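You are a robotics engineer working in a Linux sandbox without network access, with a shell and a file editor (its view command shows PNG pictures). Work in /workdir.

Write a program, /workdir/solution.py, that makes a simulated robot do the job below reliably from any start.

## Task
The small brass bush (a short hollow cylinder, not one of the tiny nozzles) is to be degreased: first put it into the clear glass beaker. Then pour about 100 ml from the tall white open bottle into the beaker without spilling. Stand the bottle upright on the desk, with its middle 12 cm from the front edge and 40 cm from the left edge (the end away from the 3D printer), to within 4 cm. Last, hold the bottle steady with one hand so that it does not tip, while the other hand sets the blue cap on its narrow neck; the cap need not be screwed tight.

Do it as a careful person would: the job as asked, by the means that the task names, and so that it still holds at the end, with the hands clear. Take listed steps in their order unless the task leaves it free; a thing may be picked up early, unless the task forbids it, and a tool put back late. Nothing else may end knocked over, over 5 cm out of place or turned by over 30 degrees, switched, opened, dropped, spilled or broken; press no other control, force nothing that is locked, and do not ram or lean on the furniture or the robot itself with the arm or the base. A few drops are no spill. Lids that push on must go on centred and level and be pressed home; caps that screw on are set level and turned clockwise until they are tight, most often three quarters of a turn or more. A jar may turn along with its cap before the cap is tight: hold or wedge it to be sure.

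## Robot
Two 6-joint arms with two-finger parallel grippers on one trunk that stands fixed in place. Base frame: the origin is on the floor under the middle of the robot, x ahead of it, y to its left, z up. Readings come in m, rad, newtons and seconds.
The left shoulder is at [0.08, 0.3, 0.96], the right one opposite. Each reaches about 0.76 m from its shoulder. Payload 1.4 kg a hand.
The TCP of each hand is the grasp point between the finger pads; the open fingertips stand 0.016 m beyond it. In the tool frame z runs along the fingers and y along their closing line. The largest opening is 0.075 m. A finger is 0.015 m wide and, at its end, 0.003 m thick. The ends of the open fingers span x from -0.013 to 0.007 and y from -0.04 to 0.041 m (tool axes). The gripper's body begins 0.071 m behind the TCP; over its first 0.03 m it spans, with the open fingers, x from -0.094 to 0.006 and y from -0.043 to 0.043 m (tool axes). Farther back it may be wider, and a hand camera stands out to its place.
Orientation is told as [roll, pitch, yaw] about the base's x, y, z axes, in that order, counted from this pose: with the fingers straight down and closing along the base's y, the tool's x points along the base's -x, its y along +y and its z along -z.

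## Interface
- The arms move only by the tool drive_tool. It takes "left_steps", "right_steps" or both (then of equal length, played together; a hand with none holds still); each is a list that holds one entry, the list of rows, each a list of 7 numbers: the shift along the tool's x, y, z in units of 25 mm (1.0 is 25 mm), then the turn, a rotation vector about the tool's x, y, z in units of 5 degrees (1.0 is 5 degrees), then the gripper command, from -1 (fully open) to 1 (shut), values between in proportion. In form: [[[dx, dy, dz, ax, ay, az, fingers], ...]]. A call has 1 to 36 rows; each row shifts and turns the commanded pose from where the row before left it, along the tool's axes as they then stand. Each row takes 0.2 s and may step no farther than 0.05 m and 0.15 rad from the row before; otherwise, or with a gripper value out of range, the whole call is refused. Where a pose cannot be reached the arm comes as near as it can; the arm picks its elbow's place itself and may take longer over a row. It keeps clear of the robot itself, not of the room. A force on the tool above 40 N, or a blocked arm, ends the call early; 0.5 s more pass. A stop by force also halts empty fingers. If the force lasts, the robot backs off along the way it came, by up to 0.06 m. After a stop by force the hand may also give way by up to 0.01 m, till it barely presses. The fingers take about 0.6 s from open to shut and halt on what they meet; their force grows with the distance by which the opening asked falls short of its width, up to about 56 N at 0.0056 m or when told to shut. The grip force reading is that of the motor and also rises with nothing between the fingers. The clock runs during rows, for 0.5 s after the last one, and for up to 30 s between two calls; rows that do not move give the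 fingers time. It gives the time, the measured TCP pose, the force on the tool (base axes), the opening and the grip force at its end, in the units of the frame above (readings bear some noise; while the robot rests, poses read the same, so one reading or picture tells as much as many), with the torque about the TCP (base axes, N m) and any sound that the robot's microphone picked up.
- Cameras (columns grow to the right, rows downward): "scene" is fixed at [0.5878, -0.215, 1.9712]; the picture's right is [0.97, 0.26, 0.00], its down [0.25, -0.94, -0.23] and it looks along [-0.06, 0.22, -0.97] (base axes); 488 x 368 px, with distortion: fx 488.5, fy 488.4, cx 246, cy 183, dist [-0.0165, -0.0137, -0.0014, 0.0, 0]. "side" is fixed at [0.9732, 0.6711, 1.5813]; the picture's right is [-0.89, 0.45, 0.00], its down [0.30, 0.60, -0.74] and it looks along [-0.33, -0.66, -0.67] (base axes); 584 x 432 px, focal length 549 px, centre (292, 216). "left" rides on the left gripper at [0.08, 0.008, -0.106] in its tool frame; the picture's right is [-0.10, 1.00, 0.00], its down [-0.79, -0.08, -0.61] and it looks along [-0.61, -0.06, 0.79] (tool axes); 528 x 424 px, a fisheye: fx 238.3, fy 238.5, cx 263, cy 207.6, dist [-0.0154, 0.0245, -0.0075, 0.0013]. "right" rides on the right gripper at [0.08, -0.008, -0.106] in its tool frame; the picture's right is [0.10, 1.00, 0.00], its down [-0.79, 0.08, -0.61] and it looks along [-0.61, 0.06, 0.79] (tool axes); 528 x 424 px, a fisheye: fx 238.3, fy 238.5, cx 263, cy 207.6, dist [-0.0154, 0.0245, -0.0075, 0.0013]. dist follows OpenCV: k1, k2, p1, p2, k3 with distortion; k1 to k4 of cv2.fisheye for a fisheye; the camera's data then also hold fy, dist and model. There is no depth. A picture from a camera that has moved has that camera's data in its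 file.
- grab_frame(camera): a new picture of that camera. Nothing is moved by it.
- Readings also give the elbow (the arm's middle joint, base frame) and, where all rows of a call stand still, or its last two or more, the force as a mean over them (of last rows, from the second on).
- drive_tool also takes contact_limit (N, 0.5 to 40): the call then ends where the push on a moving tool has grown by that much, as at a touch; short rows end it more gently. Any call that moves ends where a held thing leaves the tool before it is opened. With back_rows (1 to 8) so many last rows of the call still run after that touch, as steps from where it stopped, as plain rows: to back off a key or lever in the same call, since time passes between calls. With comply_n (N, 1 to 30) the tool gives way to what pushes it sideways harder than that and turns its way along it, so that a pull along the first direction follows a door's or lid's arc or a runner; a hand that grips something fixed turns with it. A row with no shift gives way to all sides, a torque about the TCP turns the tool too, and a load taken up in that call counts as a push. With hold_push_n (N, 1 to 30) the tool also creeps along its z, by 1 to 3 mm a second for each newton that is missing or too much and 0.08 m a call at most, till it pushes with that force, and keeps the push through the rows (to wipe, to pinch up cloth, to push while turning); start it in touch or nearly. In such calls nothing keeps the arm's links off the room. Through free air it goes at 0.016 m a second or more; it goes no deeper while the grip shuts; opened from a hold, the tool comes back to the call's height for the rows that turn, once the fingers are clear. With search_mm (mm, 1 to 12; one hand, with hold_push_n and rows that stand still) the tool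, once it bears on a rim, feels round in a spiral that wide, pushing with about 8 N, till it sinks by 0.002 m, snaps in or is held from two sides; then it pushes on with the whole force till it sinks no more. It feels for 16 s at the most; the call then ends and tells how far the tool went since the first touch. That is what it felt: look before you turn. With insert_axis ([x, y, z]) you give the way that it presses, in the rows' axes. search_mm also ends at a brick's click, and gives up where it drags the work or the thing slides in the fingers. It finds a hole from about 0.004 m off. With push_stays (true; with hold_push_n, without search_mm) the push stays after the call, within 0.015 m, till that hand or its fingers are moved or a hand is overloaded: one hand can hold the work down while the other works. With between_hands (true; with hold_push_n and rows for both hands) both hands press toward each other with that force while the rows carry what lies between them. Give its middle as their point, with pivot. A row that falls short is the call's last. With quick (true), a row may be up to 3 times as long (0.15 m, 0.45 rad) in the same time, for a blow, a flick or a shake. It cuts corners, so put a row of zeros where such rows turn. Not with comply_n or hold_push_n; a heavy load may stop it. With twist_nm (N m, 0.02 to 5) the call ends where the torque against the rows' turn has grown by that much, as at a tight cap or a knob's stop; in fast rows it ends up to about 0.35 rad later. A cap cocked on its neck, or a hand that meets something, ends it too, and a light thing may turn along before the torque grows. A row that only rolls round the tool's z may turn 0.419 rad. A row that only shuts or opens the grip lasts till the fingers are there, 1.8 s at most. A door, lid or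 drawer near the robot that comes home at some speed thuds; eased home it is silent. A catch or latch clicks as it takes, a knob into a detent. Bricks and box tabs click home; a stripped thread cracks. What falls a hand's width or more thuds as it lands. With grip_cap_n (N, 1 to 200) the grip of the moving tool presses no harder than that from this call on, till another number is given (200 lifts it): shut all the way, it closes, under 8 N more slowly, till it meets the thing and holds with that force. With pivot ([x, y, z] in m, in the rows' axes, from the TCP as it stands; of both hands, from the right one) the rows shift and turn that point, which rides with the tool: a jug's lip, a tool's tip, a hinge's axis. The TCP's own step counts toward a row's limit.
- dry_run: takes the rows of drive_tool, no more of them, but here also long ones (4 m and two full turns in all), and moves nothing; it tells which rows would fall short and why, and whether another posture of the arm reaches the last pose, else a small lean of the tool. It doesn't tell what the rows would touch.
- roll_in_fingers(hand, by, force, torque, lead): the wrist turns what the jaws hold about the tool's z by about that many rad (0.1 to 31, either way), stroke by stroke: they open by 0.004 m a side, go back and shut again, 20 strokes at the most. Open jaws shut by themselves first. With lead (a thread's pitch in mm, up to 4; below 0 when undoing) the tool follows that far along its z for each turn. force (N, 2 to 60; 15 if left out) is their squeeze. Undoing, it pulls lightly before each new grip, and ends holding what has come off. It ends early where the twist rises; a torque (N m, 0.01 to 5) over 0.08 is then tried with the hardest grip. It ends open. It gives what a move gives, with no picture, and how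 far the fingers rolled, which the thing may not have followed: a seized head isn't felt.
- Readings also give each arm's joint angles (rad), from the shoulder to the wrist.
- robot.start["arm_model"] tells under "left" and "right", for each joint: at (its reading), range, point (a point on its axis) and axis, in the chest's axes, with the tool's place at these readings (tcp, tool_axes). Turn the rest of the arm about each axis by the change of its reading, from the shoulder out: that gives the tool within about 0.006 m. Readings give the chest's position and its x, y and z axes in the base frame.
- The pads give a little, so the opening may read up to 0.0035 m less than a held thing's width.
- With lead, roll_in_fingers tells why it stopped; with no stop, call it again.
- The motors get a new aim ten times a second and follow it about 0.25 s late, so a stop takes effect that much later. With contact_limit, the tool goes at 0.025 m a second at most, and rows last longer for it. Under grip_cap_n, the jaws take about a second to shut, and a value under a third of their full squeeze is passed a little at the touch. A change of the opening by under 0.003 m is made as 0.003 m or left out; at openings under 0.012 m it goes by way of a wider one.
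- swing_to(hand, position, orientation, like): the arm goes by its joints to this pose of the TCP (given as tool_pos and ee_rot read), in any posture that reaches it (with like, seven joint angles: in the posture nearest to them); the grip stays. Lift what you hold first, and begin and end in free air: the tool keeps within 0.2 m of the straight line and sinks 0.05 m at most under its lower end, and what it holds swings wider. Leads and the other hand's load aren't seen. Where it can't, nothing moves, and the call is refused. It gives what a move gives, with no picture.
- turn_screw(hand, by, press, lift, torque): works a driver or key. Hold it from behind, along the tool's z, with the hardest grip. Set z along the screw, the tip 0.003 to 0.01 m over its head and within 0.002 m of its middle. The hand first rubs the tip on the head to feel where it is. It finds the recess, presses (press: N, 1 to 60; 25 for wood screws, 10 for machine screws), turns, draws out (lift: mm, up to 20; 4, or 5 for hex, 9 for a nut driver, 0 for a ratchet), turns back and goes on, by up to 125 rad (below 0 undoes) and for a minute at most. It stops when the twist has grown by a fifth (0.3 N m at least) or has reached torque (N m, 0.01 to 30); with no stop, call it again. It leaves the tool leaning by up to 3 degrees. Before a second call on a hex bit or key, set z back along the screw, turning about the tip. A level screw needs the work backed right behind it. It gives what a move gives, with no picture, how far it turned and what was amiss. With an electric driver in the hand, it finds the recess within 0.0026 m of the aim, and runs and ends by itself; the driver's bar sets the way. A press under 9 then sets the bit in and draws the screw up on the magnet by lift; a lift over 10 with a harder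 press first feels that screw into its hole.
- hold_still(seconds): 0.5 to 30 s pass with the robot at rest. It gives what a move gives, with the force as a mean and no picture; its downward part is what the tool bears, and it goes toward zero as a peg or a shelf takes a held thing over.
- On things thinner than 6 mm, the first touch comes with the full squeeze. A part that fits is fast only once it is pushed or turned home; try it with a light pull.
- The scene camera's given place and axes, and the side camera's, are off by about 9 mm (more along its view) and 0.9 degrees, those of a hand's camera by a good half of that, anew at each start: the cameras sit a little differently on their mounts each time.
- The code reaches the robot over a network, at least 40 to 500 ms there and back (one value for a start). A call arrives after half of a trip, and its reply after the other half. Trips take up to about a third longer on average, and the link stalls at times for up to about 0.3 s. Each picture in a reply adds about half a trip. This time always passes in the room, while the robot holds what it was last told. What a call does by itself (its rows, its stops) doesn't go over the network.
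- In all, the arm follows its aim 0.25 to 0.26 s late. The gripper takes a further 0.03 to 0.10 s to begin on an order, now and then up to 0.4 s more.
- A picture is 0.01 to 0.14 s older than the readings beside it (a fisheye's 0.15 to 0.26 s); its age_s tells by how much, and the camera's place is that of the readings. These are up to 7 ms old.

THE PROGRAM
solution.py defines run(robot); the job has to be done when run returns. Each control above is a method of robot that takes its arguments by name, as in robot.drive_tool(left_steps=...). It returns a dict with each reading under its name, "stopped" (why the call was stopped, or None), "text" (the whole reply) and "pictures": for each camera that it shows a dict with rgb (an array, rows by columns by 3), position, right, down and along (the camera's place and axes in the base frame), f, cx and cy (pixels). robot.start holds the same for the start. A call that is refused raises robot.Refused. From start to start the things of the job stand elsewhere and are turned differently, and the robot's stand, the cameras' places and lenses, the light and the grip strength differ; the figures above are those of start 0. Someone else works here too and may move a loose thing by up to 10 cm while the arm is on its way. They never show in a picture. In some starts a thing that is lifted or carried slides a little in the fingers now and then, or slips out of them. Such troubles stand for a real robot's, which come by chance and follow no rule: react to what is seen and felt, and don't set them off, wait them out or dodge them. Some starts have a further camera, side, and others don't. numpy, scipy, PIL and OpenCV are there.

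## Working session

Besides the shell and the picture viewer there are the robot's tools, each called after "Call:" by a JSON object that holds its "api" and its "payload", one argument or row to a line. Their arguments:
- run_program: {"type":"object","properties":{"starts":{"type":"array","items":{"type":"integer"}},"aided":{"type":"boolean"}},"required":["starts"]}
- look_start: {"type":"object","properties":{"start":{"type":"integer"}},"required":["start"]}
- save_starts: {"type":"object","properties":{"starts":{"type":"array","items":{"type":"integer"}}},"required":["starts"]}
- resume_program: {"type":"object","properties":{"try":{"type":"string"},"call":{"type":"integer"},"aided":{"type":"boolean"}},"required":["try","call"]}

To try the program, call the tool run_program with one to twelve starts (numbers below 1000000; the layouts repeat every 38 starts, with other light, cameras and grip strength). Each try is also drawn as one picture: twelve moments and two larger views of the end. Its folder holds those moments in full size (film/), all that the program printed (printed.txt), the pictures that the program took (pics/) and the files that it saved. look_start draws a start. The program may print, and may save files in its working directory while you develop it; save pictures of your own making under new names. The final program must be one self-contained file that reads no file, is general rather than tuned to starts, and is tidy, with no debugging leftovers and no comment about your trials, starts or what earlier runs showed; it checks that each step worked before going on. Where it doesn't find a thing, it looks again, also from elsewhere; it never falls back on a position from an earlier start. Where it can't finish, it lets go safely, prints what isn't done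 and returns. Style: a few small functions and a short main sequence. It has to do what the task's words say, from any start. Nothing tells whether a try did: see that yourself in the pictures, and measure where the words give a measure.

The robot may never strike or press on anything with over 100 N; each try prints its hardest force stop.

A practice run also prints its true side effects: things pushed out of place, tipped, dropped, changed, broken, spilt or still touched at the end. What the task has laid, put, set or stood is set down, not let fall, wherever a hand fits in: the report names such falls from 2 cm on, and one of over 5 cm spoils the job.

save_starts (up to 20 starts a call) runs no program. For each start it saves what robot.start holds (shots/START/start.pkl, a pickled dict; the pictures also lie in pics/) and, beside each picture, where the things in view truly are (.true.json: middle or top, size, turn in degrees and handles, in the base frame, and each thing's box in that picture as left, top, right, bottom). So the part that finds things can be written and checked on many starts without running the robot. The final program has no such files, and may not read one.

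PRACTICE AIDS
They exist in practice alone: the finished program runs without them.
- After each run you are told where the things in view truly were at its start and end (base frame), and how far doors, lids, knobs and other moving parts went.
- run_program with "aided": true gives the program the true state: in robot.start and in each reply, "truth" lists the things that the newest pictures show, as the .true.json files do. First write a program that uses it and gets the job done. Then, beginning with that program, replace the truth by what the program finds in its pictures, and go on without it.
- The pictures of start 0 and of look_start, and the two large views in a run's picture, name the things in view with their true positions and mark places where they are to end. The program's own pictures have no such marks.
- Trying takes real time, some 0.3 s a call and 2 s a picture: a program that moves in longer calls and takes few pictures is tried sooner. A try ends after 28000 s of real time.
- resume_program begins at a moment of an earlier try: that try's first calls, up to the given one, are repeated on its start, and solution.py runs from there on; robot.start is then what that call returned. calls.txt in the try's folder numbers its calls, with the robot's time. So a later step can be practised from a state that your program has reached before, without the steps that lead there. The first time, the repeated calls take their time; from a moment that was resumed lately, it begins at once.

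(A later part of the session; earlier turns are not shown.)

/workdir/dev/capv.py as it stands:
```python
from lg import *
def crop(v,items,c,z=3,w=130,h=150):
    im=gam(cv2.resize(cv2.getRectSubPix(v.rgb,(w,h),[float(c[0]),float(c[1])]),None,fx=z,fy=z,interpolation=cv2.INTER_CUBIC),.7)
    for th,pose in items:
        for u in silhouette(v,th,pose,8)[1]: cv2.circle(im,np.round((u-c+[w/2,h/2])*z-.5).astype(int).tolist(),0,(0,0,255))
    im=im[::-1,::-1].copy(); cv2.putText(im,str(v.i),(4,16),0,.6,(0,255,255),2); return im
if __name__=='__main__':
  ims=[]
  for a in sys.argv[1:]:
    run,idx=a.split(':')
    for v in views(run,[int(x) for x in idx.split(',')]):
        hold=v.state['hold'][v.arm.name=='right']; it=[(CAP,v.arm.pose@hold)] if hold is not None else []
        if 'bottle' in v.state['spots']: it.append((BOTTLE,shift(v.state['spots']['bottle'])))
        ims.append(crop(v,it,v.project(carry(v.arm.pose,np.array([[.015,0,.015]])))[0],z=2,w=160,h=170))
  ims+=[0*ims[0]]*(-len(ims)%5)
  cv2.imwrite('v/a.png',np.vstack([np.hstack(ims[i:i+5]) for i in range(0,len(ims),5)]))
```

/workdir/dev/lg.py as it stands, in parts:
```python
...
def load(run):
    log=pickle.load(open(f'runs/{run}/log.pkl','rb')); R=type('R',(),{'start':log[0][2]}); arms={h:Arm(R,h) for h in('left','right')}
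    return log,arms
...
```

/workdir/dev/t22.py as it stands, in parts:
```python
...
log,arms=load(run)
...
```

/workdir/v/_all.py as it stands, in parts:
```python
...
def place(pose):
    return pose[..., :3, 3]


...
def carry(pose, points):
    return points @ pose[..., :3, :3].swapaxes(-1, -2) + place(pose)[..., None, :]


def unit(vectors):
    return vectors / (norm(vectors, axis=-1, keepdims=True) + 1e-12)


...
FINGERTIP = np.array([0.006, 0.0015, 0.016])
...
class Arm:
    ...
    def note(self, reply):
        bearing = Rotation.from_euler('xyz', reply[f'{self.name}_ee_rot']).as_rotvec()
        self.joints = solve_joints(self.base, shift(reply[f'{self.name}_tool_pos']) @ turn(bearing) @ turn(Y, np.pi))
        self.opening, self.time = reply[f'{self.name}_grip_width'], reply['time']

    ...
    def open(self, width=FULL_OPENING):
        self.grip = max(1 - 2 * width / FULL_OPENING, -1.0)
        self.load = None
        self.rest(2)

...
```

```bash
cd /workdir; cat dev/src/60_cap*; cat dev/src/70_main*; cat dev/sh.sh; cat dev/t22.py; cat dev/lg.py
```

```text
# ---------------------------------------------------------------- the cap

SEAT_DEPTH = 0.009          # how far the cap sinks over the neck
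CAP_RELEASE = 0.045         # the opening that lets go of it


def on_neck(gap):
    return shift(np.multiply.outer(BOTTLE.height + np.asarray(gap), Z))


def plan_seat(scene, arm, hold, steadying):
    """What speaks against the best way to bring the cap onto the neck in plain sight, and the cap's spin in it.

    steadying gives the joint angles of the other arm.
    """
    spot, spins = scene.spots[BOTTLE], turn(Z, radians(np.arange(0, 360, 6)))
    ways = shift(spot) @ on_neck([0.025, -SEAT_DEPTH]) @ spins[:, None] @ inv(hold)
    space = scene.space(arm, [BOTTLE], other=(steadying, Hand(2 * BOTTLE.radius, spacing=0.008)))
    sight = space.sight_gaps(place(ways[:, 1] @ arm.mount), spot + 0.135 * Z)
    faults = (risk(space.margins(ways, Hand(CAP_RELEASE, CAP, hold, 0.012))) + np.exp(-sight.clip(0) / 0.012)
              + 0.02 * abs(arm.joints_for(ways[:, 0])[:, 4]))
    return best_of(faults, spins)


def plan_steady(scene, arm, hold):
    """What speaks against the other hand's best grasp of the bottle while this arm brings the cap; and the way to it."""
    holder, best = scene.partner(arm), (np.inf, None)
    for tilt, height in ((85, 0.104), (90, 0.109), (85, 0.097), (90, 0.104), (80, 0.091), (75, 0.083)):
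        for fault, way in zip(*side_grasps(scene, holder, tilt, height, -0.005)):
            if fault < min(best[0], 0.7):
                fault += plan_seat(scene, arm, hold, holder.joints_for(shift(scene.spots[BOTTLE]) @ way[-1]))[0]
                best = (fault, way) if fault < best[0] else best
    DBG('  plan_steady', round(best[0], 2), best[1] is not None and (np.degrees([np.arctan2(best[1][-1][1, 2], best[1][-1][0, 2]), np.arccos(-best[1][-1][2, 2])]).round(), best[1][-1][2, 3].round(3)))
    return best


def plan_cap(scene):
    """The arm, the opening and the way to a grasp of the cap that also serves for setting it on. Flat grasps serve best."""
    spot, later, options = scene.spots[CAP], copy(scene), []
    later.spots = {BEAKER: scene.spots[BEAKER], BOTTLE: scene.corner + GOAL}
    for tilts in ((48,), (53,), (35, 42), (0, 15, 25)):
        for arm in scene.free_arms():
            faults, ways = pinches(arm, CAP, spot, 0.055, tilts, (0,))
            fault, way = best_of(faults + risk(scene.space(arm, [CAP]).margins(shift(spot) @ ways, Hand(0.055))), ways)
            if fault < np.inf:
                options.append((fault + min(plan_steady(later, arm, inv(way[-1]))[0], 1.5), arm, 0.055, way))
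                DBG('  plan_cap', round(fault, 2), arm.name, 'tilt', np.degrees(np.arccos(-way[-1][2, 2])).round())
        if any(option[0] < 0.6 for option in options):
            break
    return choose(options, 'the cap is out of reach')[1:]


def sight_neck(arm, bottle):
    """The bottle's pose, as the hand that brings the cap sees it."""
    view = arm.look().without(carry(arm.pose @ arm.hold, thing_points(CAP)), 2)
    pose, _, share = measure([view], BOTTLE, bottle, (0.004, 0.004, 0.003), 0.005, spans=(10, 6, 3, 2))
    DBG('  neck', (1e3 * place(pose - bottle)).round(1), round(share, 2), 'cap off', (1e3 * (place(arm.pose @ arm.hold) - place(pose @ on_neck(0)))).round(1), 'elbow', np.degrees(arm.joints[2]).round())
    return pose


def seat_cap(arm, foot, spin):
    """Lays the cap on the neck and slides it along the line of sight until it sinks. Tells whether it did."""
    bottle = shift(foot)
    forward = unit(place(bottle - arm.pose @ arm.mount) * [1, 1, 0])
    DBG('  forward', forward.round(2))

    def tool(gap, ahead=0.0):
        return shift(place(bottle @ on_neck(gap)) + ahead * forward) @ spin @ inv(arm.hold)

    def depth():
        gap = place(arm.pose @ arm.hold - bottle @ on_neck(0))
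        arm.look(); DBG('  gap', (1e3 * gap).round(1))
        return -gap[2]

    arm.glide(tool(0.03))
    check_hold(arm)
    for gap in (0.015, 0.007):
        bottle = sight_neck(arm, bottle)
        arm.settle(tool(gap), 0.001, 4)
    bottle = sight_neck(arm, bottle)
    arm.follow(arm.joints_for(tool(-0.002)), 0.1)
    for count, ahead in enumerate((0, 0, 1, 2, 3, 4, 5, 6, 3, 0, -2, -3)):
        if depth() > SEAT_DEPTH / 3:
            break
        arm.press(tool(0, ahead / 1000), 0.003 if count < 2 else 0.001)
    for _ in range(3):
        if not SEAT_DEPTH / 3 < depth() < SEAT_DEPTH:
            break
        arm.press(arm.pose, 0.003)
    bottle = sight_neck(arm, bottle)
    return depth() > SEAT_DEPTH / 2


def cap_on_bottle(view, foot):
    """Whether the cap shows on the bottle's neck."""
    pose, _, share = measure([view], CAP, shift(foot) @ on_neck(-SEAT_DEPTH), 0.004, 0.02, spans=(12, 8, 5, 3, 2))
    DBG('  cap_on_bottle', (1e3 * place(pose - shift(foot) @ on_neck(-SEAT_DEPTH))).round(1), round(share, 2))
    return share > 0.3


def set_cap(scene):
    if norm(scene.spots.get(BOTTLE, np.zeros(3)) - scene.corner - GOAL) > 0.028:
        stand_bottle(scene)
    withdraw(scene)
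    arm = scene.holder(CAP)
    if arm and plan_steady(scene, arm, arm.hold)[0] > 1.1:      # a fresh grasp, by either hand, may leave more room
        set_down(scene, arm, scene.corner + DESK_MIDDLE, 0.12)
        withdraw(scene)
    arm = pick_up(scene, CAP, plan_cap, 22)
    withdraw(scene)
    holder = scene.partner(arm)
    _, way = choose([plan_steady(scene, arm, arm.hold)], 'the two hands have no room at the bottle')
    holder.open()
    foot = close_in(scene, holder, BOTTLE, way)
    holder.squeeze(25)
    if holder.opening < 1.6 * BOTTLE.radius:
        raise Setback('the bottle is not held')
    _, spin = choose([plan_seat(scene, arm, arm.hold, holder.joints)], 'the two hands have no room at the bottle')
    scene.travel(arm, shift(scene.spots[BOTTLE]) @ on_neck(0.03) @ spin @ inv(arm.hold))
    if not any(seat_cap(arm, scene.spots[BOTTLE], spin) for _ in range(3)):
        raise Setback('the cap does not sink over the neck')
    arm.open(CAP_RELEASE)
    arm.glide(shift(0.035 * Z) @ arm.pose)
    on_bottle = cap_on_bottle(arm.look(), scene.spots[BOTTLE])
    scene.park(arm)
    holder.open()
    holder.glide(shift(foot) @ way[0], 0.02)
    if not on_bottle:
        raise Setback('the cap is not seen on the bottle')
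    scene.loose.remove(CAP)


# ---------------------------------------------------------------- the job

STEPS = ((drop_bush, 'put the bush into the beaker'), (pour, 'pour 100 ml into the beaker'),
         (stand_bottle, 'stand the bottle at its place'), (set_cap, 'set the cap on the bottle'))


def attempt(scene, step, tries=8):
    """Does a step; after a setback it clears the hands away, finds what is lost and begins the step anew."""
    for tries_left in reversed(range(tries)):
        try:
            withdraw(scene)
            for thing in scene.loose:
                if thing not in scene.spots and not scene.holder(thing):
                    scene.seek(thing)
            return step(scene)
        except Setback as setback:
            print(f'Setback: {setback}.'); DBG('SETBACK', setback)
            if not tries_left:
                raise


def let_go(scene):
    """Sets down whatever is still held and clears the hands away."""
    withdraw(scene)
    for arm in scene.arms:
        if arm.load is not None:
            with suppress(Trouble):
                set_down(scene, arm, scene.corner + DESK_MIDDLE, 0.12)
            withdraw(scene)


def run(robot):
    scene = Scene([Arm(robot, 'left'), Arm(robot, 'right')])
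    remaining = list(STEPS)
    try:
        survey(scene)
        DBG(scene.corner, [len(a.tips) for a in scene.arms])
        while remaining:
            attempt(scene, remaining[0][0])
            remaining.pop(0)
        print('The job is done.')
    except (Trouble, robot.Refused) as trouble:
        print(f'Stopped: {trouble}. Not done: ' + '; '.join(words for _, words in remaining) + '.'); DBG('TROUBLE', trouble)
    let_go(scene)
#!/bin/sh
# dev/sh.sh RUN [from-pattern] : condensed dbg
awk -v p="${2:-.}" '$0~p{f=1} f' /workdir/runs/$1/dbg.txt | grep -v -e '^    gauge' -e 'plan_pour' | sed -e 's/^  pic \([0-9]*\) (call \([0-9]*\)) \(.\).*/#\1\3@\2/' -e 's/  */ /g' -e 's/stopped: stopped in row/STOP/' -e 's/the force on the tool passed its limit at//' -e 's/(the readings are.*//' | awk '/^#/{printf "%s ",$0; next}{print}' | cut -c1-170
from lg import *
np.set_printoptions(formatter={'float':lambda x:'%6.1f'%x},linewidth=220)
run=sys.argv[1]
log,arms=load(run)
for v in views(run,[int(x) for x in sys.argv[2].split(',')]):
    r=[l[2] for l in log if l[0]=='grab_frame'][v.i]
    T={t['name']:np.array(t['centre']) for t in r['truth'] if 'centre' in t}
    print(v.i,'est beaker',1e3*v.state['spots']['beaker'],'true',1e3*T.get('lab beaker',0*Z),'bush true',1e3*T.get('brass bush',0*Z),'in tool',1e3*carry(inv(v.arm.pose),T.get('brass bush',0*Z)[None])[0], 'hold', v.state['hold'][0] is not None and 1e3*place(v.state['hold'][0]@shift(.008*Z)))
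# python3 dev/lg.py RUN calls a b  |  pics i,j,k [zoom]
from off import *
def load(run):
    log=pickle.load(open(f'runs/{run}/log.pkl','rb')); R=type('R',(),{'start':log[0][2]}); arms={h:Arm(R,h) for h in('left','right')}
    return log,arms
def views(run,idx=None):
    log,arms=load(run); out=[]; last=log[0][2]; i=0
    for n,k,r in log:
        if n=='grab_frame':
            h=k['camera']
            if h in arms and (idx is None or i in idx):
                import copy; a=copy.copy(arms[h]); st=r['state']; a.errors=st['errors'][h=='right']; a.note(last)
                v=View(a,r['pictures'][h],last[h+'_grip_width']); v.state=st; v.i=i; v.last=last
                o=copy.copy(arms['left' if h=='right' else 'right']); o.errors=st['errors'][h!='right']; o.note(last); v.other=o; out.append(v)
            i+=1
        elif 'left_tool_pos' in r: last=r
    return out
if __name__=='__main__':
    run=sys.argv[1]
    if sys.argv[2]=='calls':
        log,arms=load(run); E=None
        for i,(n,k,r) in enumerate(log):
            if 'state' in r: E=r['state']['errors']
            if int(sys.argv[3])<=i<=int(sys.argv[4]) and n=='drive_tool':
                h='left' if 'left_steps' in k else 'right'; a=arms[h]; a.note(r); a.errors=E[h=='right']; rows=np.array(k[h+'_steps'][0])
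                print(i,h[0],'t%.1f'%r['time'],'n%d'%len(rows),'d',rows[:,:3].sum(0)*25,'p',place(a.pose)*1e3,'q',np.degrees(a.joints).round().astype(int),'f',np.array(r[h+'_ft_force']).round().astype(int),'w%.1f'%(a.opening*1e3),'STOP' if r['stopped'] else '')
    else:
        idx=[int(x) for x in sys.argv[3].split(',')]; z=float(sys.argv[4]) if len(sys.argv)>4 else 1; ims=[]
        for v in views(run,idx):
            by={t.name:t for t in NAMES}; it=[(by[n],shift(p)) for n,p in v.state['spots'].items()]
            im=cv2.resize(draw(v,it,mask=False),None,fx=z/2,fy=z/2,interpolation=cv2.INTER_AREA); cv2.putText(im,str(v.i),(4,16),0,.6,(0,255,255),2); ims.append(im)
        c=min(len(ims),int(1600//ims[0].shape[1])); ims+=[0*ims[0]]*(-len(ims)%c)
        cv2.imwrite('v/a.png',np.vstack([np.hstack(ims[i:i+c]) for i in range(0,len(ims),c)]))
```

```bash
cd /workdir; sh dev/sh.sh 018_start47 | head -60; python3 dev/lg.py 018_start47 calls 48 64
```

```text
#0l@5 #1l@8 #2l@11 #3l@15 #4l@18 #5r@22 #6r@25 #7r@28 #8r@32 #9r@35 bottle 0.91 cap 1.0 brass bush 0.73 beaker 0.91 [0.448 0.299 0.75] [3, 3]
 plan_drop -0.15 [0 35] 0.008 depth 0.01
 plan_drop -0.02 [0 50] 0.004 depth 0.002
 plan_bush 0.71 left 0.03 yaw,tilt,roll [-50 60 30] z 0.0233 elbow [57 44 33]
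#10l@42  watch brass bush 1.0 0.75 [-2.1 -1.5 -0.1]
 find beaker 0.18 0.66 [-0.02 -0.045 0]
#11l@44  glance brass bush 1.0 0.81 [0.3 -0.9 -0.3] elbow 57.0
 at [0.7 0.4 -0.8]
#12l@50  glance brass bush 1.0 0.65 [2.5 -1.7 -1.5] elbow 46.0
 at [1 -0.3 0.2]
 land [0.9 -0.5 -1.2] elbow 35.0
 land [1.3 -0.3 -2.4]
 landed [1.3 -0.3 -2.4]
 grasped 0.0
SETBACK the brass bush does not stay in the fingers
 plan_drop -0.16 [0 30] 0.008 depth 0.012
 plan_drop -0.02 [0 50] 0.004 depth 0.002
 plan_bush 0.55 left 0.03 yaw,tilt,roll [-50 60 30] z 0.0233 elbow [58 47 37]
 TRUE MOVE brass bush [2 -13 0] [0.713 0.051 0.758] 0
#13l@66  watch brass bush 1.0 0.61 [3.3 -15.3 -0.6]
 find beaker 0.19 0.54 [-0.027 -0.08 0]
#14l@68  glance brass bush 1.0 0.65 [3.6 -14.9 -1.3] elbow 57.0
 at [1.1 0.4 -0.1]
#15l@74  glance brass bush 1.0 0.7 [6.3 -4.6 -5.2] elbow 47.0
 at [-2.7 0.9 -7.7]
 land [3.4 -1.6 0.8] elbow 30.0
 land [1.6 -0.8 -0.9]
 landed [1.6 -0.8 -0.9]
 grasped 0.0
SETBACK the brass bush does not stay in the fingers
 plan_drop -0.16 [0 30] 0.008 depth 0.012
 plan_drop -0.02 [0 50] 0.004 depth 0.002
 plan_bush 0.45 left 0.03 yaw,tilt,roll [-50 60 30] z 0.0233 elbow [39 39 38]
#16l@91  watch brass bush 1.0 0.71 [7 -16.3 -1.3]
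#17l@98  glance brass bush 1.0 0.73 [5.6 -10.9 -1.6] elbow 36.0
 at [1 0.1 0.8]
#18l@104  glance brass bush 1.0 0.55 [7.3 -8.4 -4.4] elbow 30.0
 at [-7.4 1.5 -1.5]
 land [-6.2 1.4 -6.1] elbow 28.0
 land [-3.4 -0.6 -3.2]
 landed [-3.4 -0.6 -3.2]
 grasped 0.0003
SETBACK the brass bush does not stay in the fingers
 plan_drop -0.17 [0 30] 0.008 depth 0.012
 plan_drop -0.02 [0 50] 0.004 depth 0.002
 plan_bush 0.58 left 0.03 yaw,tilt,roll [-50 60 30] z 0.0233 elbow [59 46 35]
#19l@122  watch brass bush 1.0 0.69 [1.4 -16.3 -1.5]
 find beaker 0.28 0.65 [-0.019 -0.041 0]
#20l@125  glance brass bush 1.0 0.73 [0.7 -13.8 -2.1] elbow 60.0
 at [-0.3 0.1 -1.3]
#21l@132  glance brass bush 1.0 0.69 [5.3 -5.5 -5] elbow 47.0
 at [-0.1 -0.1 -0.4]
 land [1 0.3 -4] elbow 30.0
 land [1.6 -0.5 -4.4]
 landed [1.6 -0.5 -4.4]
 grasped 0.0006
SETBACK the brass bush does not stay in the fingers
 plan_drop -0.18 [0 30] 0.008 depth 0.012
 plan_drop -0.02 [0 50] 0.004 depth 0.002
 plan_bush 0.58 left 0.03 yaw,tilt,roll [-50 60 30] z 0.0233 elbow [59 47 35]
48 l t93.6 n1 d [ -0.9   1.2   1.4] p [694.2  72.8 794.8] q [-15  75  46   8  31  57] f [-16   3   3] w30.6 
49 l t94.7 n1 d [  0.0   0.0   0.0] p [694.3  72.4 795.8] q [-15  75  46   8  31  56] f [-5  2  1] w30.6 
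51 l t97.1 n5 d [  7.6  -2.6   9.5] p [697.9  71.4 784.4] q [-15  78  42   9  31  56] f [-6  2  2] w30.6 
52 l t99.4 n7 d [  7.6  -1.5  10.1] p [709.1  67.6 782.9] q [-15  84  31  14  31  57] f [ 0 -1  2] w30.6 
53 l t101.2 n5 d [ -8.3   8.2  -4.5] p [704.7  67.9 776.8] q [-15  83  35  11  31  56] f [-14   3   1] w30.6 
54 l t102.3 n1 d [ 11.2  -5.4   2.6] p [706.5  70.3 775.7] q [-15  83  35  11  31  56] f [-13   4   4] w30.6 
55 l t103.3 n1 d [  0.9  -3.1   1.7] p [705.7  68.7 772.5] q [-15  84  34  11  31  56] f [-7  2  2] w30.6 
56 l t105.2 n5 d [  2.5  -2.1   2.8] p [705.6  68.6 771.1] q [-15  84  35  11  31  57] f [0 1 2] w30.6 
57 l t106.4 n2 d [  2.9  -2.4   1.3] p [706.0  68.8 769.9] q [-15  84  34  11  31  56] f [-5  2  3] w30.6 
58 l t109.7 n5 d [  0.0   0.0  -0.0] p [706.1  68.8 767.1] q [-15  84  35  10  31  57] f [-4  1  3] w0.0 
59 l t111.1 n2 d [  0.0   0.0  -0.0] p [709.5  70.1 769.8] q [-15  84  34   9  31  57] f [-3  1  1] w29.9 
60 l t114.8 n14 d [-59.0  20.5 -62.8] p [676.4  78.7 831.1] q [-15  65  58   6  31  56] f [ 9 -2 -3] w30.0 
61 l t117.8 n11 d [-88.5  58.6 -66.8] p [675.6  77.4 948.5] q [-15  61  37  33  31  56] f [-3  0 -3] w30.0 
62 l t122.3 n18 d [359.5 -78.6 -320.9] p [270.8 328.9 1031.6] q [  6  -9 101  81   3  13] f [ 4 -1  4] w30.0 
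63 l t126.3 n2 d [  0.0   0.0   0.0] p [270.7 328.9 1031.5] q [  6  -9 101  81   3  13] f [3 0 2] w30.0 
64 l t130.8 n18 d [-317.0  20.8 404.8] p [676.2  79.9 838.4] q [-15  64  57   8  31  57] f [-7  3  3] w30.0 
```

```bash
cd /workdir; cat dev/src/28_plan*; cat dev/rec.py; cat dev/bv.py
```

```text
# ---------------------------------------------------------------- clearance

def box(low, high):
    """A block: its middle, its half sizes, and a radius that is added round its plan."""
    return [*np.add(low, high) / 2, *np.subtract(high, low) / 2, 0]


def post(x, y, radius, height, foot=0.0):
    return [x, y, foot + height / 2, 0, 0, height / 2, radius]


TRUNK = box((-0.4, -0.45, 0), (0.17, 0.45, 0.94))
# The workplace, from the desk's front left corner.
FURNISHINGS = np.array([
    box((0.05, 0.09, -0.7), (0.7, 1, 0.17)),         # next desk
    box((0.68, -2, -0.7), (1, 1, 2)),                # wall
    box((0.47, -2, 0.41), (1, 1, 2)),                # bins on the wall
    box((0.16, -2, 0), (0.7, -0.75, 0.7)),           # printer
    box((0.03, -2, 0), (0.2, -0.76, 0.15)),          # its base
    box((0.2, -0.72, 0), (0.32, -0.61, 0.25)),       # test tower and spray bottle
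    post(0.412, -0.553, 0.085, 0.075),               # bowl
    post(0.061, -0.585, 0.055, 0.010),               # note pad
    post(0.268, -0.452, 0.045, 0.015),               # nozzle packet
    post(0.158, -0.092, 0.028, 0.005),               # key tags
    post(0.25, -0.113, 0.028, 0.005)])


def block_distance(points, block):
    x, y, up = np.moveaxis(abs(points - np.float32(block[:3])) - np.float32(block[3:6]), -1, 0)
    flat = np.hypot(x.clip(0), y.clip(0)) + np.maximum(x, y).clip(None, 0) - np.float32(block[6])
    return np.hypot(flat.clip(0), up.clip(0)) + np.maximum(flat, up).clip(None, 0)


def between(a, b, spacing):
    """Evenly spread blends of two arrays of points, ends included."""
    return np.linspace(a, b, int(norm(a - b, axis=-1).max() / spacing) + 2)


@lru_cache(maxsize=None)
def hand_points(opening, spacing):
    """Points on the hand, in the tool's frame."""
    points = []
    for part in hand_parts(opening):
        for a, b in zip(part, part[1:]):
            sheet = between(a, b, spacing)
            sheet = between(sheet[..., [0, 3], :], sheet[..., [1, 2], :], spacing)
            points.append(between(sheet[..., 0, :], sheet[..., 1, :], spacing).reshape(-1, 3))
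    return np.unique(np.concatenate(points).round(5), axis=0)


def thing_points(thing):
    rings = np.concatenate([between(np.array(a), np.array(b), 0.03)[:-1] for a, b in zip(thing.profile, thing.profile[1:])]
                           + [[thing.profile[-1]]])
    return carry(turn(Z, np.arange(12) * np.pi / 6), rings[:, :1] * X + rings[:, 1:] * Z).reshape(-1, 3)


def arm_balls(arm, joints, hand):
    """Balls that cover the arm from its elbow on, and its load: middles, radii, and which may touch the desk."""
    bones, tool = arm_model(arm.base, joints, arm.errors)
    unturned = arm_model(arm.base, joints * [1, 1, 1, 1, 0, 0], arm.errors)[1]
    links = np.concatenate([np.linspace(bones[..., 1, :], bones[..., 2, :], 6, axis=-2), bones[..., 3:, :],
                            carry(unturned, np.array([[-0.105, 0, -0.175]]))], -2)
    camera = place(arm.mount) + np.outer([0.005, -0.025, -0.055], X) - 0.005 * Z
    own = hand_points(hand.opening, hand.spacing)
    held = np.zeros((0, 3)) if hand.load is None else carry(hand.hold, thing_points(hand.load))
    middles = np.concatenate([links, carry(tool, np.concatenate([camera, own, held]))], -2)
    counts = [links.shape[-2], len(camera), len(own), len(held)]
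    low = np.r_[np.zeros(sum(counts[:2]), bool), own[:, 2] > -0.025, np.ones(len(held), bool)]
    return np.float32(middles), np.repeat([0.04, 0.013, 0, 0], counts), low


def risk(margins):
    """What speaks against a way that has these margins."""
    return np.where(margins > 0, np.exp(-margins.clip(0) / 0.005), np.inf)


def best_of(faults, ways):
    """The least fault and its way."""
    return (faults.min(), ways[faults.argmin()]) if len(faults) else (np.inf, None)


def choose(options, complaint):
    """The option that begins with the least fault."""
    best = min(options, key=lambda option: option[0], default=(np.inf,))
    if best[0] == np.inf:
        raise Trouble(complaint)
    return best


class Space:
    """What one arm has to keep clear of: the desk, some blocks and the other arm."""

    def __init__(self, arm, blocks, other):
        self.arm, self.blocks = arm, blocks
        middles, radii, _ = other
        self.trees = {radius: cKDTree(middles[..., radii == radius, :].reshape(-1, 3)) for radius in set(radii)}

    def apart(self, points):
        """How far points are from the other arm."""
        return np.min([tree.query(points, distance_upper_bound=0.09 + radius)[0] - radius - 0.004
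                       for radius, tree in self.trees.items()], 0)

    def sight_gaps(self, eyes, target):
        """How far the other arm stays from the lines of sight to a target."""
        return self.apart(np.linspace(eyes, target, 12, axis=-2)[..., :-2, :]).min(-1)

    def gaps(self, joints, hand, landing=False):
        """The least gap at each set of joint angles. In landing, fingertips and load may near the desk."""
        middles, radii, low = arm_balls(self.arm, joints, hand)
        gaps = middles[..., 2] - DESK_HEIGHT + landing * (0.006 + 0.02 * low)
        for block in self.blocks:
            gaps = np.minimum(gaps, block_distance(middles, block))
        return (np.minimum(gaps, self.apart(middles)) - radii).min(-1)

    def margins(self, ways, hand):
        """For each row of poses, the least gap or spare reach; 0.025 and more count as plenty."""
        margins = np.minimum(self.arm.room(ways).min(-1), 0.025)
        for part in np.array_split(np.flatnonzero(margins > 0), len(ways) // 100 + 1):
            if len(part):
                gaps = self.gaps(self.arm.joints_for(ways[part]), hand, landing=True)
                margins[part] = np.minimum(margins[part], gaps.min(-1))
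        return margins

    def route(self, goal, hand):
        """Joint angles of a short way to the goal with clearance, by two random via points; or None."""
        arm, chance = self.arm, np.random.default_rng(0)
        ends = np.array([arm.joints, arm.joints_for(goal)])
        end_poses = arm_model(arm.base, ends, arm.errors)[1]
        end_gaps = self.gaps(ends, hand)
        offsets, spread = np.zeros((1, 2, 5)), np.array([0.08, 0.08, 0.08, 0.3, 0.2])
        for attempt in range(7):
            vias = shift(offsets[..., :3] + place(end_poses)) @ turn(Z, offsets[..., 3]) @ shift(-place(end_poses)) @ end_poses
            vias = solve_joints(arm.base, skeleton(arm.base, arm.joints_for(vias @ turn(Y, offsets[..., 4])))[1], least_bend=0.5)
            vias = vias.clip(JOINT_LOW, JOINT_HIGH)
            if not attempt:
                vias = ends[None]
            knots = np.stack(np.broadcast_arrays(ends[0], vias[:, 0], vias[:, 1], ends[1]), 1)
            ways = np.concatenate([np.linspace(knots[:, i], knots[:, i + 1], n, axis=1) for i, n in enumerate((8, 18, 8))], 1)
            track = place(arm_model(arm.base, ways, arm.errors)[1])
            from_ends = (norm(track[:, :, None] - place(end_poses), axis=-1) - 0.02).clip(0)
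            wanted = (end_gaps + 0.4 * from_ends).min(-1).clip(None, 0.03)
            lack = ((wanted - self.gaps(ways, hand)) / (wanted.clip(0) + 0.005)).max(1).clip(0.1)
            length = (norm(np.diff(track, axis=1), axis=-1) + 0.1 * abs(np.diff(ways, axis=1)).max(-1)).sum(1)
            best = np.argmin(length + 1.5 * lack)
            if lack[best] < 0.2 and attempt != 1:
                break
            guess = offsets[best] if attempt else np.array([-0.02, 0, 0.06, 0, 0])
            offsets = np.r_[offsets[best, None], guess + spread * 0.8 ** attempt * chance.normal(size=(50, 2, 5))]
        return knots[best, 1:] if lack[best] < 0.6 else None


# ======== DEV recorder
import pickle as _pk, traceback as _tb
np.set_printoptions(formatter={'float':lambda x:'%.4g'%x}, linewidth=200)
_dbg=open('dbg.txt','w')
def DBG(*a,**k): print(*a,**k,file=_dbg,flush=True)
class _Rec:
    def __init__(s, robot):
        s._r = robot; s.seen = {}; s.start = robot.start; s.Refused = robot.Refused; s.log = [('start', {}, robot.start)]
    def truth(s,r,cam):
        T={t['name']:t for t in r['truth']}; N={BUSH:'brass bush',BEAKER:'lab beaker',BOTTLE:'alcohol bottle',CAP:'alcohol bottle cap'}
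        for th,n in N.items():
            if n not in T: continue
            c=np.array(T[n]['centre']); held=[a for a in SCENE.arms if a.load is th]
            if not held and th in s.seen and norm(c-s.seen[th])>.008: DBG('  TRUE MOVE',th.name,(1e3*(c-s.seen[th])).round(),c,T[n].get('tilt'))
            s.seen[th]=c
            if held: s.seen.pop(th)
            if held and held[0].name==cam and th is not BUSH: DBG('    true',th.name,'est-true',(1e3*(place(held[0].pose@held[0].hold@shift(Z*th.height/2))-c)).round(1),'tilt',T[n].get('tilt'),*(['cap-neck',(1e3*(c-T[N[BOTTLE]]['centre'])-[0,0,85.5]).round(1),T[N[BOTTLE]].get('tilt')] if th is CAP and N[BOTTLE] in T and c[2]>.89 else []))
    def __getattr__(s, n):
        def call(**kw):
            r = getattr(s._r, n)(**kw); s.log.append((n, kw, r))
            if n=='grab_frame' and 'SCENE' in globals():
                r['state']=dict(errors=[a.errors.copy() for a in SCENE.arms],spots={t.name:p.copy() for t,p in SCENE.spots.items()},hold=[a.hold for a in SCENE.arms])
                if 'truth' in r: s.truth(r,kw['camera'])
                DBG('  pic %d (call %d) %s'%(sum(l[0]==n for l in s.log)-1,len(s.log)-1,kw['camera']))
            if r.get('stopped'): print('  [call %d %s stopped: %s]' % (len(s.log) - 1, n, r['stopped'])); DBG('  [call %d stopped: %s]' % (len(s.log) - 1, r['stopped']))
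            return r
        return call
_init=Scene.__init__
def _i(s,arms):
    global SCENE; SCENE=s; _init(s,arms)
Scene.__init__=_i
_run = run
def run(robot):
    global REC
    REC = _Rec(robot)
    try: _run(REC)
    finally: _pk.dump(REC.log, open('log.pkl', 'wb'))
# python3 dev/bv.py THING RUN:i,j ... crops round a thing with expected (red) and fitted (green) outline
from capv import *
th={t.name.split()[-1]:t for t in NAMES}[sys.argv[1]]; ims=[]
for a in sys.argv[2:]:
    run,idx=a.split(':')
    for v in views(run,[int(x) for x in idx.split(',')]):
        spot=v.state['spots'][th.name]; S=Scene([v.arm,v.other]); f=S.find(v,th,spot); c=v.project(spot[None]+Z*th.height/2)[0]; w=int(np.ptp(v.project(spot+thing_points(th)),axis=0).max()*1.1+30); z=320/w
        im=gam(cv2.resize(cv2.getRectSubPix(v.rgb,(w,w),[float(c[0]),float(c[1])]),(320,320),interpolation=cv2.INTER_CUBIC),.6)
        for p,col in ((spot,(0,0,255)),)+(((f[0],(0,255,0)),) if f else ()):
            for u in silhouette(v,th,shift(p),6)[1]: cv2.circle(im,np.round((u-c+w/2)*z-.5).astype(int).tolist(),1,col,-1)
        im=im[::-1,::-1].copy(); cv2.putText(im,run[9:]+':%d'%v.i,(4,16),0,.6,(0,255,255),2); ims.append(im)
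        print(run,v.i,'eye',(place(v.camera)-spot)*1e3,'found',f and (f[0]-spot)*1e3,S.last)
ims+=[0*ims[0]]*(-len(ims)%5)
cv2.imwrite('v/a.png',np.vstack([np.hstack(ims[i:i+5]) for i in range(0,len(ims),5)]))
```

```bash
cd /workdir; python3 dev/t22.py 018_start47 10,11,12,13,14,15,17,18,20,21; cat > dev/t24.py <<'E'
# true thing in the est. tool frame at each drive call (truth in replies): RUN a b [name]
from lg import *
np.set_printoptions(formatter={'float':lambda x:'%6.1f'%x},linewidth=220)
run=sys.argv[1]; log,arms=load(run); name=sys.argv[4] if len(sys.argv)>4 else 'brass bush'
for i,(n,k,r) in enumerate(log):
    if 'state' in r: E=r['state']['errors']
    if int(sys.argv[2])<=i<=int(sys.argv[3]) and n=='drive_tool':
        h='left' if 'left_steps' in k else 'right'; a=arms[h]; a.note(r); a.errors=E[h=='right']
        T={t['name']:t for t in r.get('truth',[])}
        t=T.get(name)
        print(i,h[0],'p',place(a.pose)*1e3,'w%.1f'%(a.opening*1e3), t and (1e3*np.array(t['centre']),t.get('tilt'),1e3*carry(inv(a.pose),np.array(t['centre'])[None])[0]))
E
python3 dev/t24.py 018_start47 52 60; python3 dev/t24.py 018_start47 76 86; sed -n 1,80p dev/src/20_see.py
```

```text
10 est beaker [ 569.6   90.0  750.0] true [ 569.0   89.0  797.0] bush true [ 711.0   64.0  758.0] in tool [  54.0  -10.5   68.7] hold False
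11 est beaker [ 568.3   90.3  750.0] true [ 569.0   89.0  797.0] bush true [ 711.0   64.0  758.0] in tool [  53.5  -11.0   67.8] hold False
12 est beaker [ 568.3   90.3  750.0] true [ 569.0   89.0  797.0] bush true [ 711.0   64.0  758.0] in tool [  24.4   -5.8   33.8] hold False
13 est beaker [ 568.3   90.3  750.0] true [ 569.0   89.0  797.0] bush true [ 713.0   51.0  758.0] in tool [  45.1  -15.2   80.3] hold [   5.0   -0.4   12.4]
14 est beaker [ 568.2   90.6  750.0] true [ 569.0   89.0  797.0] bush true [ 713.0   51.0  758.0] in tool [  44.6  -14.8   79.6] hold [   5.0   -0.4   12.4]
15 est beaker [ 568.2   90.6  750.0] true [ 569.0   89.0  797.0] bush true [ 713.0   51.0  758.0] in tool [  22.4   -7.8   41.5] hold [   5.0   -0.4   12.4]
17 est beaker [ 567.0   89.3  750.0] true [ 568.0   89.0  797.0] bush true [ 714.0   50.0  758.0] in tool [  34.9  -18.9   53.8] hold [   2.8    3.1   14.6]
18 est beaker [ 567.0   89.3  750.0] true [ 568.0   89.0  797.0] bush true [ 714.0   50.0  758.0] in tool [  22.7  -16.2   32.9] hold [   2.8    3.1   14.6]
20 est beaker [ 565.9   89.0  750.0] true [ 568.0   89.0  797.0] bush true [ 713.0   46.0  758.0] in tool [  43.5  -11.4   81.3] hold [   2.4    4.5   14.9]
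21 est beaker [ 565.9   89.0  750.0] true [ 568.0   89.0  797.0] bush true [ 713.0   46.0  758.0] in tool [  19.9   -1.5   45.0] hold [   2.4    4.5   14.9]
52 l p [ 709.1   67.6  782.9] w30.6 (array([ 711.0,   64.0,  758.0]), 0, array([  16.5,  -10.8,   15.7]))
53 l p [ 704.7   67.9  776.8] w30.6 (array([ 711.0,   64.0,  758.0]), 0, array([  12.3,   -4.4,   15.4]))
54 l p [ 706.5   70.3  775.7] w30.6 (array([ 711.0,   64.0,  758.0]), 0, array([   9.7,   -6.3,   15.4]))
55 l p [ 705.7   68.7  772.5] w30.6 (array([ 711.0,   64.0,  758.0]), 0, array([   8.4,   -3.7,   13.3]))
56 l p [ 705.6   68.6  771.1] w30.6 (array([ 711.0,   64.0,  758.0]), 0, array([   7.5,   -3.0,   12.6]))
57 l p [ 706.0   68.8  769.9] w30.6 (array([ 711.0,   64.0,  758.0]), 0, array([   6.4,   -2.9,   11.9]))
58 l p [ 706.1   68.8  767.1] w0.0 (array([ 713.0,   51.0,  758.0]), 0, array([  -4.0,   -4.8,   20.2]))
59 l p [ 709.5   70.1  769.8] w29.9 (array([ 713.0,   51.0,  758.0]), 0, array([  -3.2,   -9.6,   20.3]))
60 l p [ 676.4   78.7  831.1] w30.0 (array([ 713.0,   51.0,  758.0]), 0, array([  40.5,  -11.6,   75.3]))
76 l p [ 708.8   62.2  775.9] w30.0 (array([ 713.0,   51.0,  758.0]), 0, array([   6.5,   -8.4,   18.7]))
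77 l p [ 706.6   62.8  771.4] w30.0 (array([ 713.0,   51.0,  758.0]), 0, array([   3.0,   -4.8,   18.1]))
78 l p [ 705.0   62.6  772.6] w30.0 (array([ 713.0,   51.0,  758.0]), 0, array([   4.3,   -4.1,   19.5]))
79 l p [ 708.0   62.7  774.2] w30.0 (array([ 713.0,   51.0,  758.0]), 0, array([   5.1,   -7.4,   18.6]))
80 l p [ 703.8   63.4  765.2] w30.0 (array([ 713.0,   51.0,  758.0]), 0, array([  -1.9,    0.1,   16.9]))
81 l p [ 709.8   60.9  773.8] w30.0 (array([ 713.0,   51.0,  758.0]), 0, array([   5.9,   -8.1,   16.0]))
82 l p [ 708.1   61.6  772.1] w29.9 (array([ 713.0,   51.0,  758.0]), 0, array([   4.2,   -6.1,   16.7]))
83 l p [ 704.0   63.7  765.8] w0.0 (array([ 714.0,   50.0,  758.0]), 0, array([  -2.2,   -0.1,   18.5]))
84 l p [ 707.6   64.1  769.2] w30.0 (array([ 714.0,   50.0,  758.0]), 0, array([  -0.3,   -4.9,   18.5]))
85 l p [ 680.2   72.6  832.5] w30.0 (array([ 714.0,   50.0,  758.0]), 0, array([  44.6,  -13.3,   71.0]))
86 l p [ 679.7   70.8  945.8] w30.0 (array([ 714.0,   50.0,  758.0]), 0, array([ 129.5,  -55.6,  130.4]))

# ---------------------------------------------------------------- shapes

@dataclass(eq=False)
class Thing:
    """A solid of revolution. Its own frame has the origin under its middle and z up its axis."""
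    name: str
    profile: tuple        # (radius, height) from the foot to the top
    tint: tuple           # the mix of log red, green and blue in which it outshines the desk
    contrast: float       # by about how much at the least

    @property
    def radius(self):
        return self.profile[0][0]

    @property
    def height(self):
        return self.profile[-1][1]


GREY = (1 / 3, 1 / 3, 1 / 3)
BUSH = Thing('brass bush', ((0.008, 0), (0.008, 0.016)), (1, 0, -1), 0.6)
BEAKER = Thing('beaker', ((0.035, 0), (0.035, 0.095)), GREY, 0.15)
BOTTLE = Thing('bottle', ((0.033, 0), (0.033, 0.110), (0.0135, 0.137), (0.0135, 0.155)), GREY, 0.8)
CAP = Thing('cap', ((0.017, 0), (0.017, 0.016)), (-1, 0, 1), 0.6)


def outline(thing, eye, detail=6):
    """Points round a thing's silhouette as seen from eye, both in its own frame."""
    radius, height = np.array(thing.profile, float).T
    away, above = norm(eye[..., :2], axis=-1, keepdims=True), eye[..., 2:]
    flare = np.diff(radius) / np.diff(height)
    grazing = np.arccos(np.clip((radius[1:] + flare * (above - height[1:])) / away, -1, 1))
    grazing = np.concatenate([np.pi * (above < 0), grazing, np.pi * (above > height[-1])], -1)
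    knots = 2 * len(radius)
    blend = np.maximum(0, 1 - abs(np.arange((knots - 1) * detail + 1)[:, None] / detail - np.arange(knots)))
    blend = np.concatenate([blend, blend[-2::-1]])
    angle = np.repeat(grazing, 2, -1)[..., 1:-1] @ blend.T
    angle[..., len(blend) // 2 + 1:] *= -1
    angle += np.arctan2(eye[..., 1:2], eye[..., :1])
    radius, height = blend @ np.repeat(radius, 2), blend @ np.repeat(height, 2)
    return np.stack([radius * np.cos(angle), radius * np.sin(angle), height + 0 * angle], -1)


# Cross-sections along the tool's z: (z, least x, most x, thickness). A finger's start at its pad.
FINGER = ((0.016, -0.011, 0.006, 0.003), (0.0, -0.022, 0.006, 0.009), (-0.02, -0.04, 0.006, 0.019),
          (-0.03, -0.06, 0.006, 0.025), (-0.042, -0.097, 0.006, 0.031), (-0.06, -0.097, 0.006, 0.031))
PALM = ((-0.06, -0.097, 0.008, 0.045), (-0.085, -0.097, 0.008, 0.045))
MOTOR = ((-0.085, -0.074, -0.014, 0.03), (-0.17, -0.074, -0.014, 0.03))
FINGERTIP = np.array([0.006, 0.0015, 0.016])
CAMERA_RADIUS = 0.016


def hand_parts(opening):
    """The corners of each cross-section of the two fingers, the palm and the motor."""
    def sections(rows, inner, sign):
        return np.array([[(x, sign * y, z) for x, y in ((back, inner(t)), (front, inner(t)), (front, outer), (back, outer))]
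                         for z, back, front, t in rows for outer in [max(inner(t), 0) + t]])
    return ([sections(FINGER, lambda t: opening / 2, sign) for sign in (1, -1)]
            + [sections(rows, lambda t: -t, 1) for rows in (PALM, MOTOR)])


# ---------------------------------------------------------------- pictures

class View:
    """A picture from a hand's camera, with the joint readings that go with it."""

    def __init__(self, arm, picture, opening):
        self.arm, self.opening = arm, opening
        self.joints = solve_joints(arm.base, camera_pose(picture) @ inv(arm.mount))
        self.focal = np.array([picture['f'], picture['fy']])
        self.centre = np.array([picture['cx'], picture['cy']])
        angle = np.linspace(0, 1.3, 300)
        self.lens = angle, angle * np.polyval([*picture['dist'][::-1], 1], angle ** 2)
        self.rgb = cv2.GaussianBlur(picture['rgb'].astype(np.float32), (0, 0), 0.6)
        self.logs = np.log(self.rgb + 6)
        self.free = self.unhidden()
        self.lines = self.straight_edges()

    @property
```

```bash
cd /workdir
ls dev; cat dev/mk.sh; head -5 runs/018_start47/calls.txt; sed -n 56,60p runs/018_start47/calls.txt | cut -c1-200; python3 - <<'E'
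import pickle
for s in (47,68,48,63,92,40,45,73):
    log=pickle.load(open(f'runs/018_start{s}/log.pkl','rb')); print(s, list(log[0][2]['pictures']))
E
```

```text
b.sh
bv.py
cam.py
capv.py
crop.py
cs.py
e1.py
e2.py
e3.py
e4.py
e5.py
e6.py
e7.py
e8.py
ed.py
edge.py
feas.py
kin.py
kin2.py
lg.py
lib.py
mk.sh
mock.py
model.py
mont.py
off.py
pours.py
rec.py
sh.sh
src
src_016
summ.py
t.py
t1.py
t10.py
t11.py
t12.py
t13.py
t14.py
t15.py
t16.py
t17.py
t18.py
t19.py
t2.py
t20.py
t21.py
t22.py
t23.py
t24.py
t25.py
t3.py
t4.py
t5.py
t6.py
t6b.py
t6c.py
t7.py
t8.py
t9.py
truecam.py
truepose.py
variants.py
view.py
x1.py
x2.py
x3.py
x4.py
#!/bin/sh
cd /workdir; cat dev/src/*.py ${1:+dev/$1.py} dev/rec.py > solution.py; python3 -m py_compile solution.py
1 2.7 s drive_tool
2 5.6 s drive_tool
3 8.2 s drive_tool
4 9.3 s drive_tool
5 9.6 s grab_frame
56 105.2 s drive_tool
57 106.4 s drive_tool
58 109.7 s drive_tool
59 111.1 s drive_tool
60 114.8 s drive_tool
47 ['scene', 'right', 'left', 'side']
68 ['scene', 'right', 'left', 'side']
48 ['scene', 'right', 'left', 'side']
63 ['scene', 'right', 'left', 'side']
92 ['scene', 'right', 'left', 'side']
40 ['scene', 'right', 'left', 'side']
45 ['scene', 'right', 'left', 'side']
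73 ['scene', 'right', 'left', 'side']
```

```bash
cd /workdir; cat > dev/t25.py <<'E'
# all bush grasp attempts: bush relative to est. finger corner (forward, lateral, up) before closing, result
from lg import *
import glob
np.set_printoptions(formatter={'float':lambda x:'%5.1f'%x},linewidth=220)
for run in sys.argv[1:]:
    log,arms=load(run); prev=None
    for i,(n,k,r) in enumerate(log):
        if 'state' in r: E=r['state']['errors']
        if n!='drive_tool': continue
        h='left' if 'left_steps' in k else 'right'; a=arms[h]
        T={t['name']:t for t in r.get('truth',[])}; t=T.get('brass bush')
        if k.get('grip_cap_n')==20 and prev is not None:
            a.errors=E[h=='right']; P=a.pose; f=unit(P[:3,2]*[1,1,0]); l=np.cross(Z,f); c=carry(P,np.array([[.006,0,.016]]))[0]
            d=np.array(prev['centre'])-c; w=a.opening; low=carry(P,FINGERTIP+np.outer([w/2,-w/2-.003],Y))[:,2].min()-.75; cam=place(P@a.mount)[2]-.766
            e=np.degrees(Rotation.from_matrix(P[:3,:3]).as_euler('ZYZ')*[1,-1,1]+[0,np.pi,0]).round()
            a.note(r); m=np.array(t['centre'])-prev['centre'] if t else 0*Z
            print(run[:3],run[9:],i,h[0],e,'elb %.0f'%np.degrees(a.joints[2]),'bush f,l',1e3*np.array([d@f,d@l]),'low,cam z',1e3*np.array([low,cam]),'w %.1f'%(1e3*a.opening),'moved f,l,z',1e3*np.array([m@f,m@l,m[2]]),t and t.get('tilt'))
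        a.note(r); prev=t or prev
E
python3 dev/t25.py $(cd runs; ls -d 016* 017* 018*)
```

```text
016 1 61 l [-14.0  40.0   0.0] elb 67 bush f,l [ 21.0   0.1] low,cam z [  3.2  33.6] w 14.9 moved f,l,z [  0.2  -1.0   0.0] 0
016 11 65 l [-20.0  40.0  -0.0] elb 63 bush f,l [-10.2   1.6] low,cam z [ -0.1  28.5] w 15.0 moved f,l,z [  0.0   0.0   0.0] 0
016 14 62 l [-102.0  45.0  -1.0] elb 35 bush f,l [ -1.3   1.1] low,cam z [  0.7  19.4] w 15.0 moved f,l,z [  0.4  -2.0   0.0] 0
016 26 53 l [-15.0  49.0   0.0] elb 37 bush f,l [  5.0   4.6] low,cam z [  1.4   9.8] w 15.0 moved f,l,z [  0.3  -1.0   0.0] 0
016 3 57 l [-10.0  45.0  -0.0] elb 47 bush f,l [ -1.1   1.4] low,cam z [  2.9  21.6] w 14.8 moved f,l,z [  0.2  -1.0   0.0] 0
016 6 55 l [-26.0  49.0   0.0] elb 30 bush f,l [ -1.0   3.6] low,cam z [  3.9  12.1] w 15.1 moved f,l,z [  2.7  -0.9   0.0] 1
016 9 81 l [-30.0  57.0  -0.0] elb 24 bush f,l [-16.0  -8.4] low,cam z [ -3.0 -13.1] w 0.0 moved f,l,z [  0.0   0.0   0.0] 0
016 9 114 l [-29.0  56.0   0.0] elb 19 bush f,l [-10.5  -7.7] low,cam z [  2.1  -6.8] w 0.0 moved f,l,z [  0.0   0.0   0.0] 0
016 9 143 l [-20.0  60.0  20.0] elb 36 bush f,l [-20.6  -7.0] low,cam z [  1.9  -5.7] w 15.0 moved f,l,z [  0.9   3.5   2.0] 18
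017 38 59 l [ -2.0  55.0 -20.0] elb 25 bush f,l [-12.2   2.6] low,cam z [  1.9   1.9] w 15.2 moved f,l,z [  0.0   0.0   2.0] 15
017 47 65 l [-30.0  59.0   0.0] elb 18 bush f,l [-11.1   0.8] low,cam z [ 11.8  -3.2] w 0.0 moved f,l,z [ 13.2  -2.8   0.0] 0
017 47 122 l [-30.0  59.0   0.0] elb 21 bush f,l [  3.8  -0.7] low,cam z [  7.8  -7.5] w 0.0 moved f,l,z [  0.0   0.0   0.0] 0
017 47 155 l [-30.0  59.0   0.0] elb 21 bush f,l [  6.4  -1.7] low,cam z [  8.3  -7.2] w 0.0 moved f,l,z [  0.0   0.0   0.0] 0
017 48 63 r [ 39.0  54.0  20.0] elb 39 bush f,l [ -5.9  -2.1] low,cam z [  1.9   3.6] w 15.2 moved f,l,z [  2.2  -0.5   2.0] 15
017 51 72 l [-30.0  61.0  30.0] elb 38 bush f,l [ -5.3  -1.0] low,cam z [  2.0   1.5] w 14.9 moved f,l,z [  1.4  -0.4   3.0] 27
017 63 65 l [-20.0  57.0  20.0] elb 25 bush f,l [ -6.3  -0.3] low,cam z [  1.1   1.3] w 15.0 moved f,l,z [ -0.9  -0.3   2.0] 18
017 68 64 l [-15.0  61.0  30.0] elb 22 bush f,l [ -9.1  -3.2] low,cam z [  1.9   0.3] w 14.9 moved f,l,z [  1.0   0.3   3.0] 27
018 40 64 l [-23.0  53.0  -0.0] elb 44 bush f,l [ -3.2   0.9] low,cam z [  1.5   1.5] w 15.2 moved f,l,z [  0.6  -4.1   0.0] 0
018 45 66 l [-24.0  45.0   0.0] elb 55 bush f,l [  0.9  -0.5] low,cam z [  1.5  20.0] w 15.2 moved f,l,z [  0.3  -3.1   0.0] 0
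018 47 58 l [-50.0  60.0  30.0] elb 35 bush f,l [ -4.5  -2.3] low,cam z [  0.2   0.4] w 0.0 moved f,l,z [ 11.2  -6.9   0.0] 0
018 47 83 l [-50.0  61.0  30.0] elb 33 bush f,l [ -0.1  -6.2] low,cam z [  2.4   2.2] w 0.0 moved f,l,z [  1.4   0.1   0.0] 0
018 47 113 l [-50.0  61.0  31.0] elb 31 bush f,l [  3.0  -4.3] low,cam z [  0.4  -0.7] w 0.3 moved f,l,z [  2.4  -3.3   0.0] 0
018 47 141 l [-50.0  61.0  30.0] elb 33 bush f,l [  5.8  -3.0] low,cam z [ -2.4  -2.8] w 0.6 moved f,l,z [  3.3  -5.4   0.0] 0
018 47 168 l [-50.0  61.0  30.0] elb 34 bush f,l [  9.4  -2.7] low,cam z [ -1.1  -1.5] w 0.0 moved f,l,z [  4.6  -3.8   0.0] 0
018 47 205 l [-31.0  60.0  20.0] elb 30 bush f,l [ -2.2  -5.0] low,cam z [  8.8   1.1] w 0.0 moved f,l,z [  7.7  -1.1   0.0] 0
018 47 239 l [-32.0  58.0  20.0] elb 33 bush f,l [ 12.7  -1.2] low,cam z [ -0.8  -3.5] w 0.0 moved f,l,z [  0.0   0.0   0.0] 0
018 48 65 r [ 39.0  54.0  20.0] elb 42 bush f,l [ -4.0  -2.1] low,cam z [  2.4   3.8] w 15.0 moved f,l,z [  0.1  -1.4   2.0] 15
018 63 58 l [-20.0  58.0  30.0] elb 41 bush f,l [ -2.9  -3.1] low,cam z [  0.9   5.7] w 15.0 moved f,l,z [  0.3   2.2   3.0] 26
018 68 58 l [-15.0  61.0  30.0] elb 33 bush f,l [ -2.5   1.1] low,cam z [  2.8   1.8] w 14.9 moved f,l,z [  2.0  -3.6   3.0] 26
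018 92 61 l [-37.0  61.0  30.0] elb 31 bush f,l [ -4.5   0.9] low,cam z [  3.4   2.3] w 15.2 moved f,l,z [ -0.4  -2.8   3.0] 27
```

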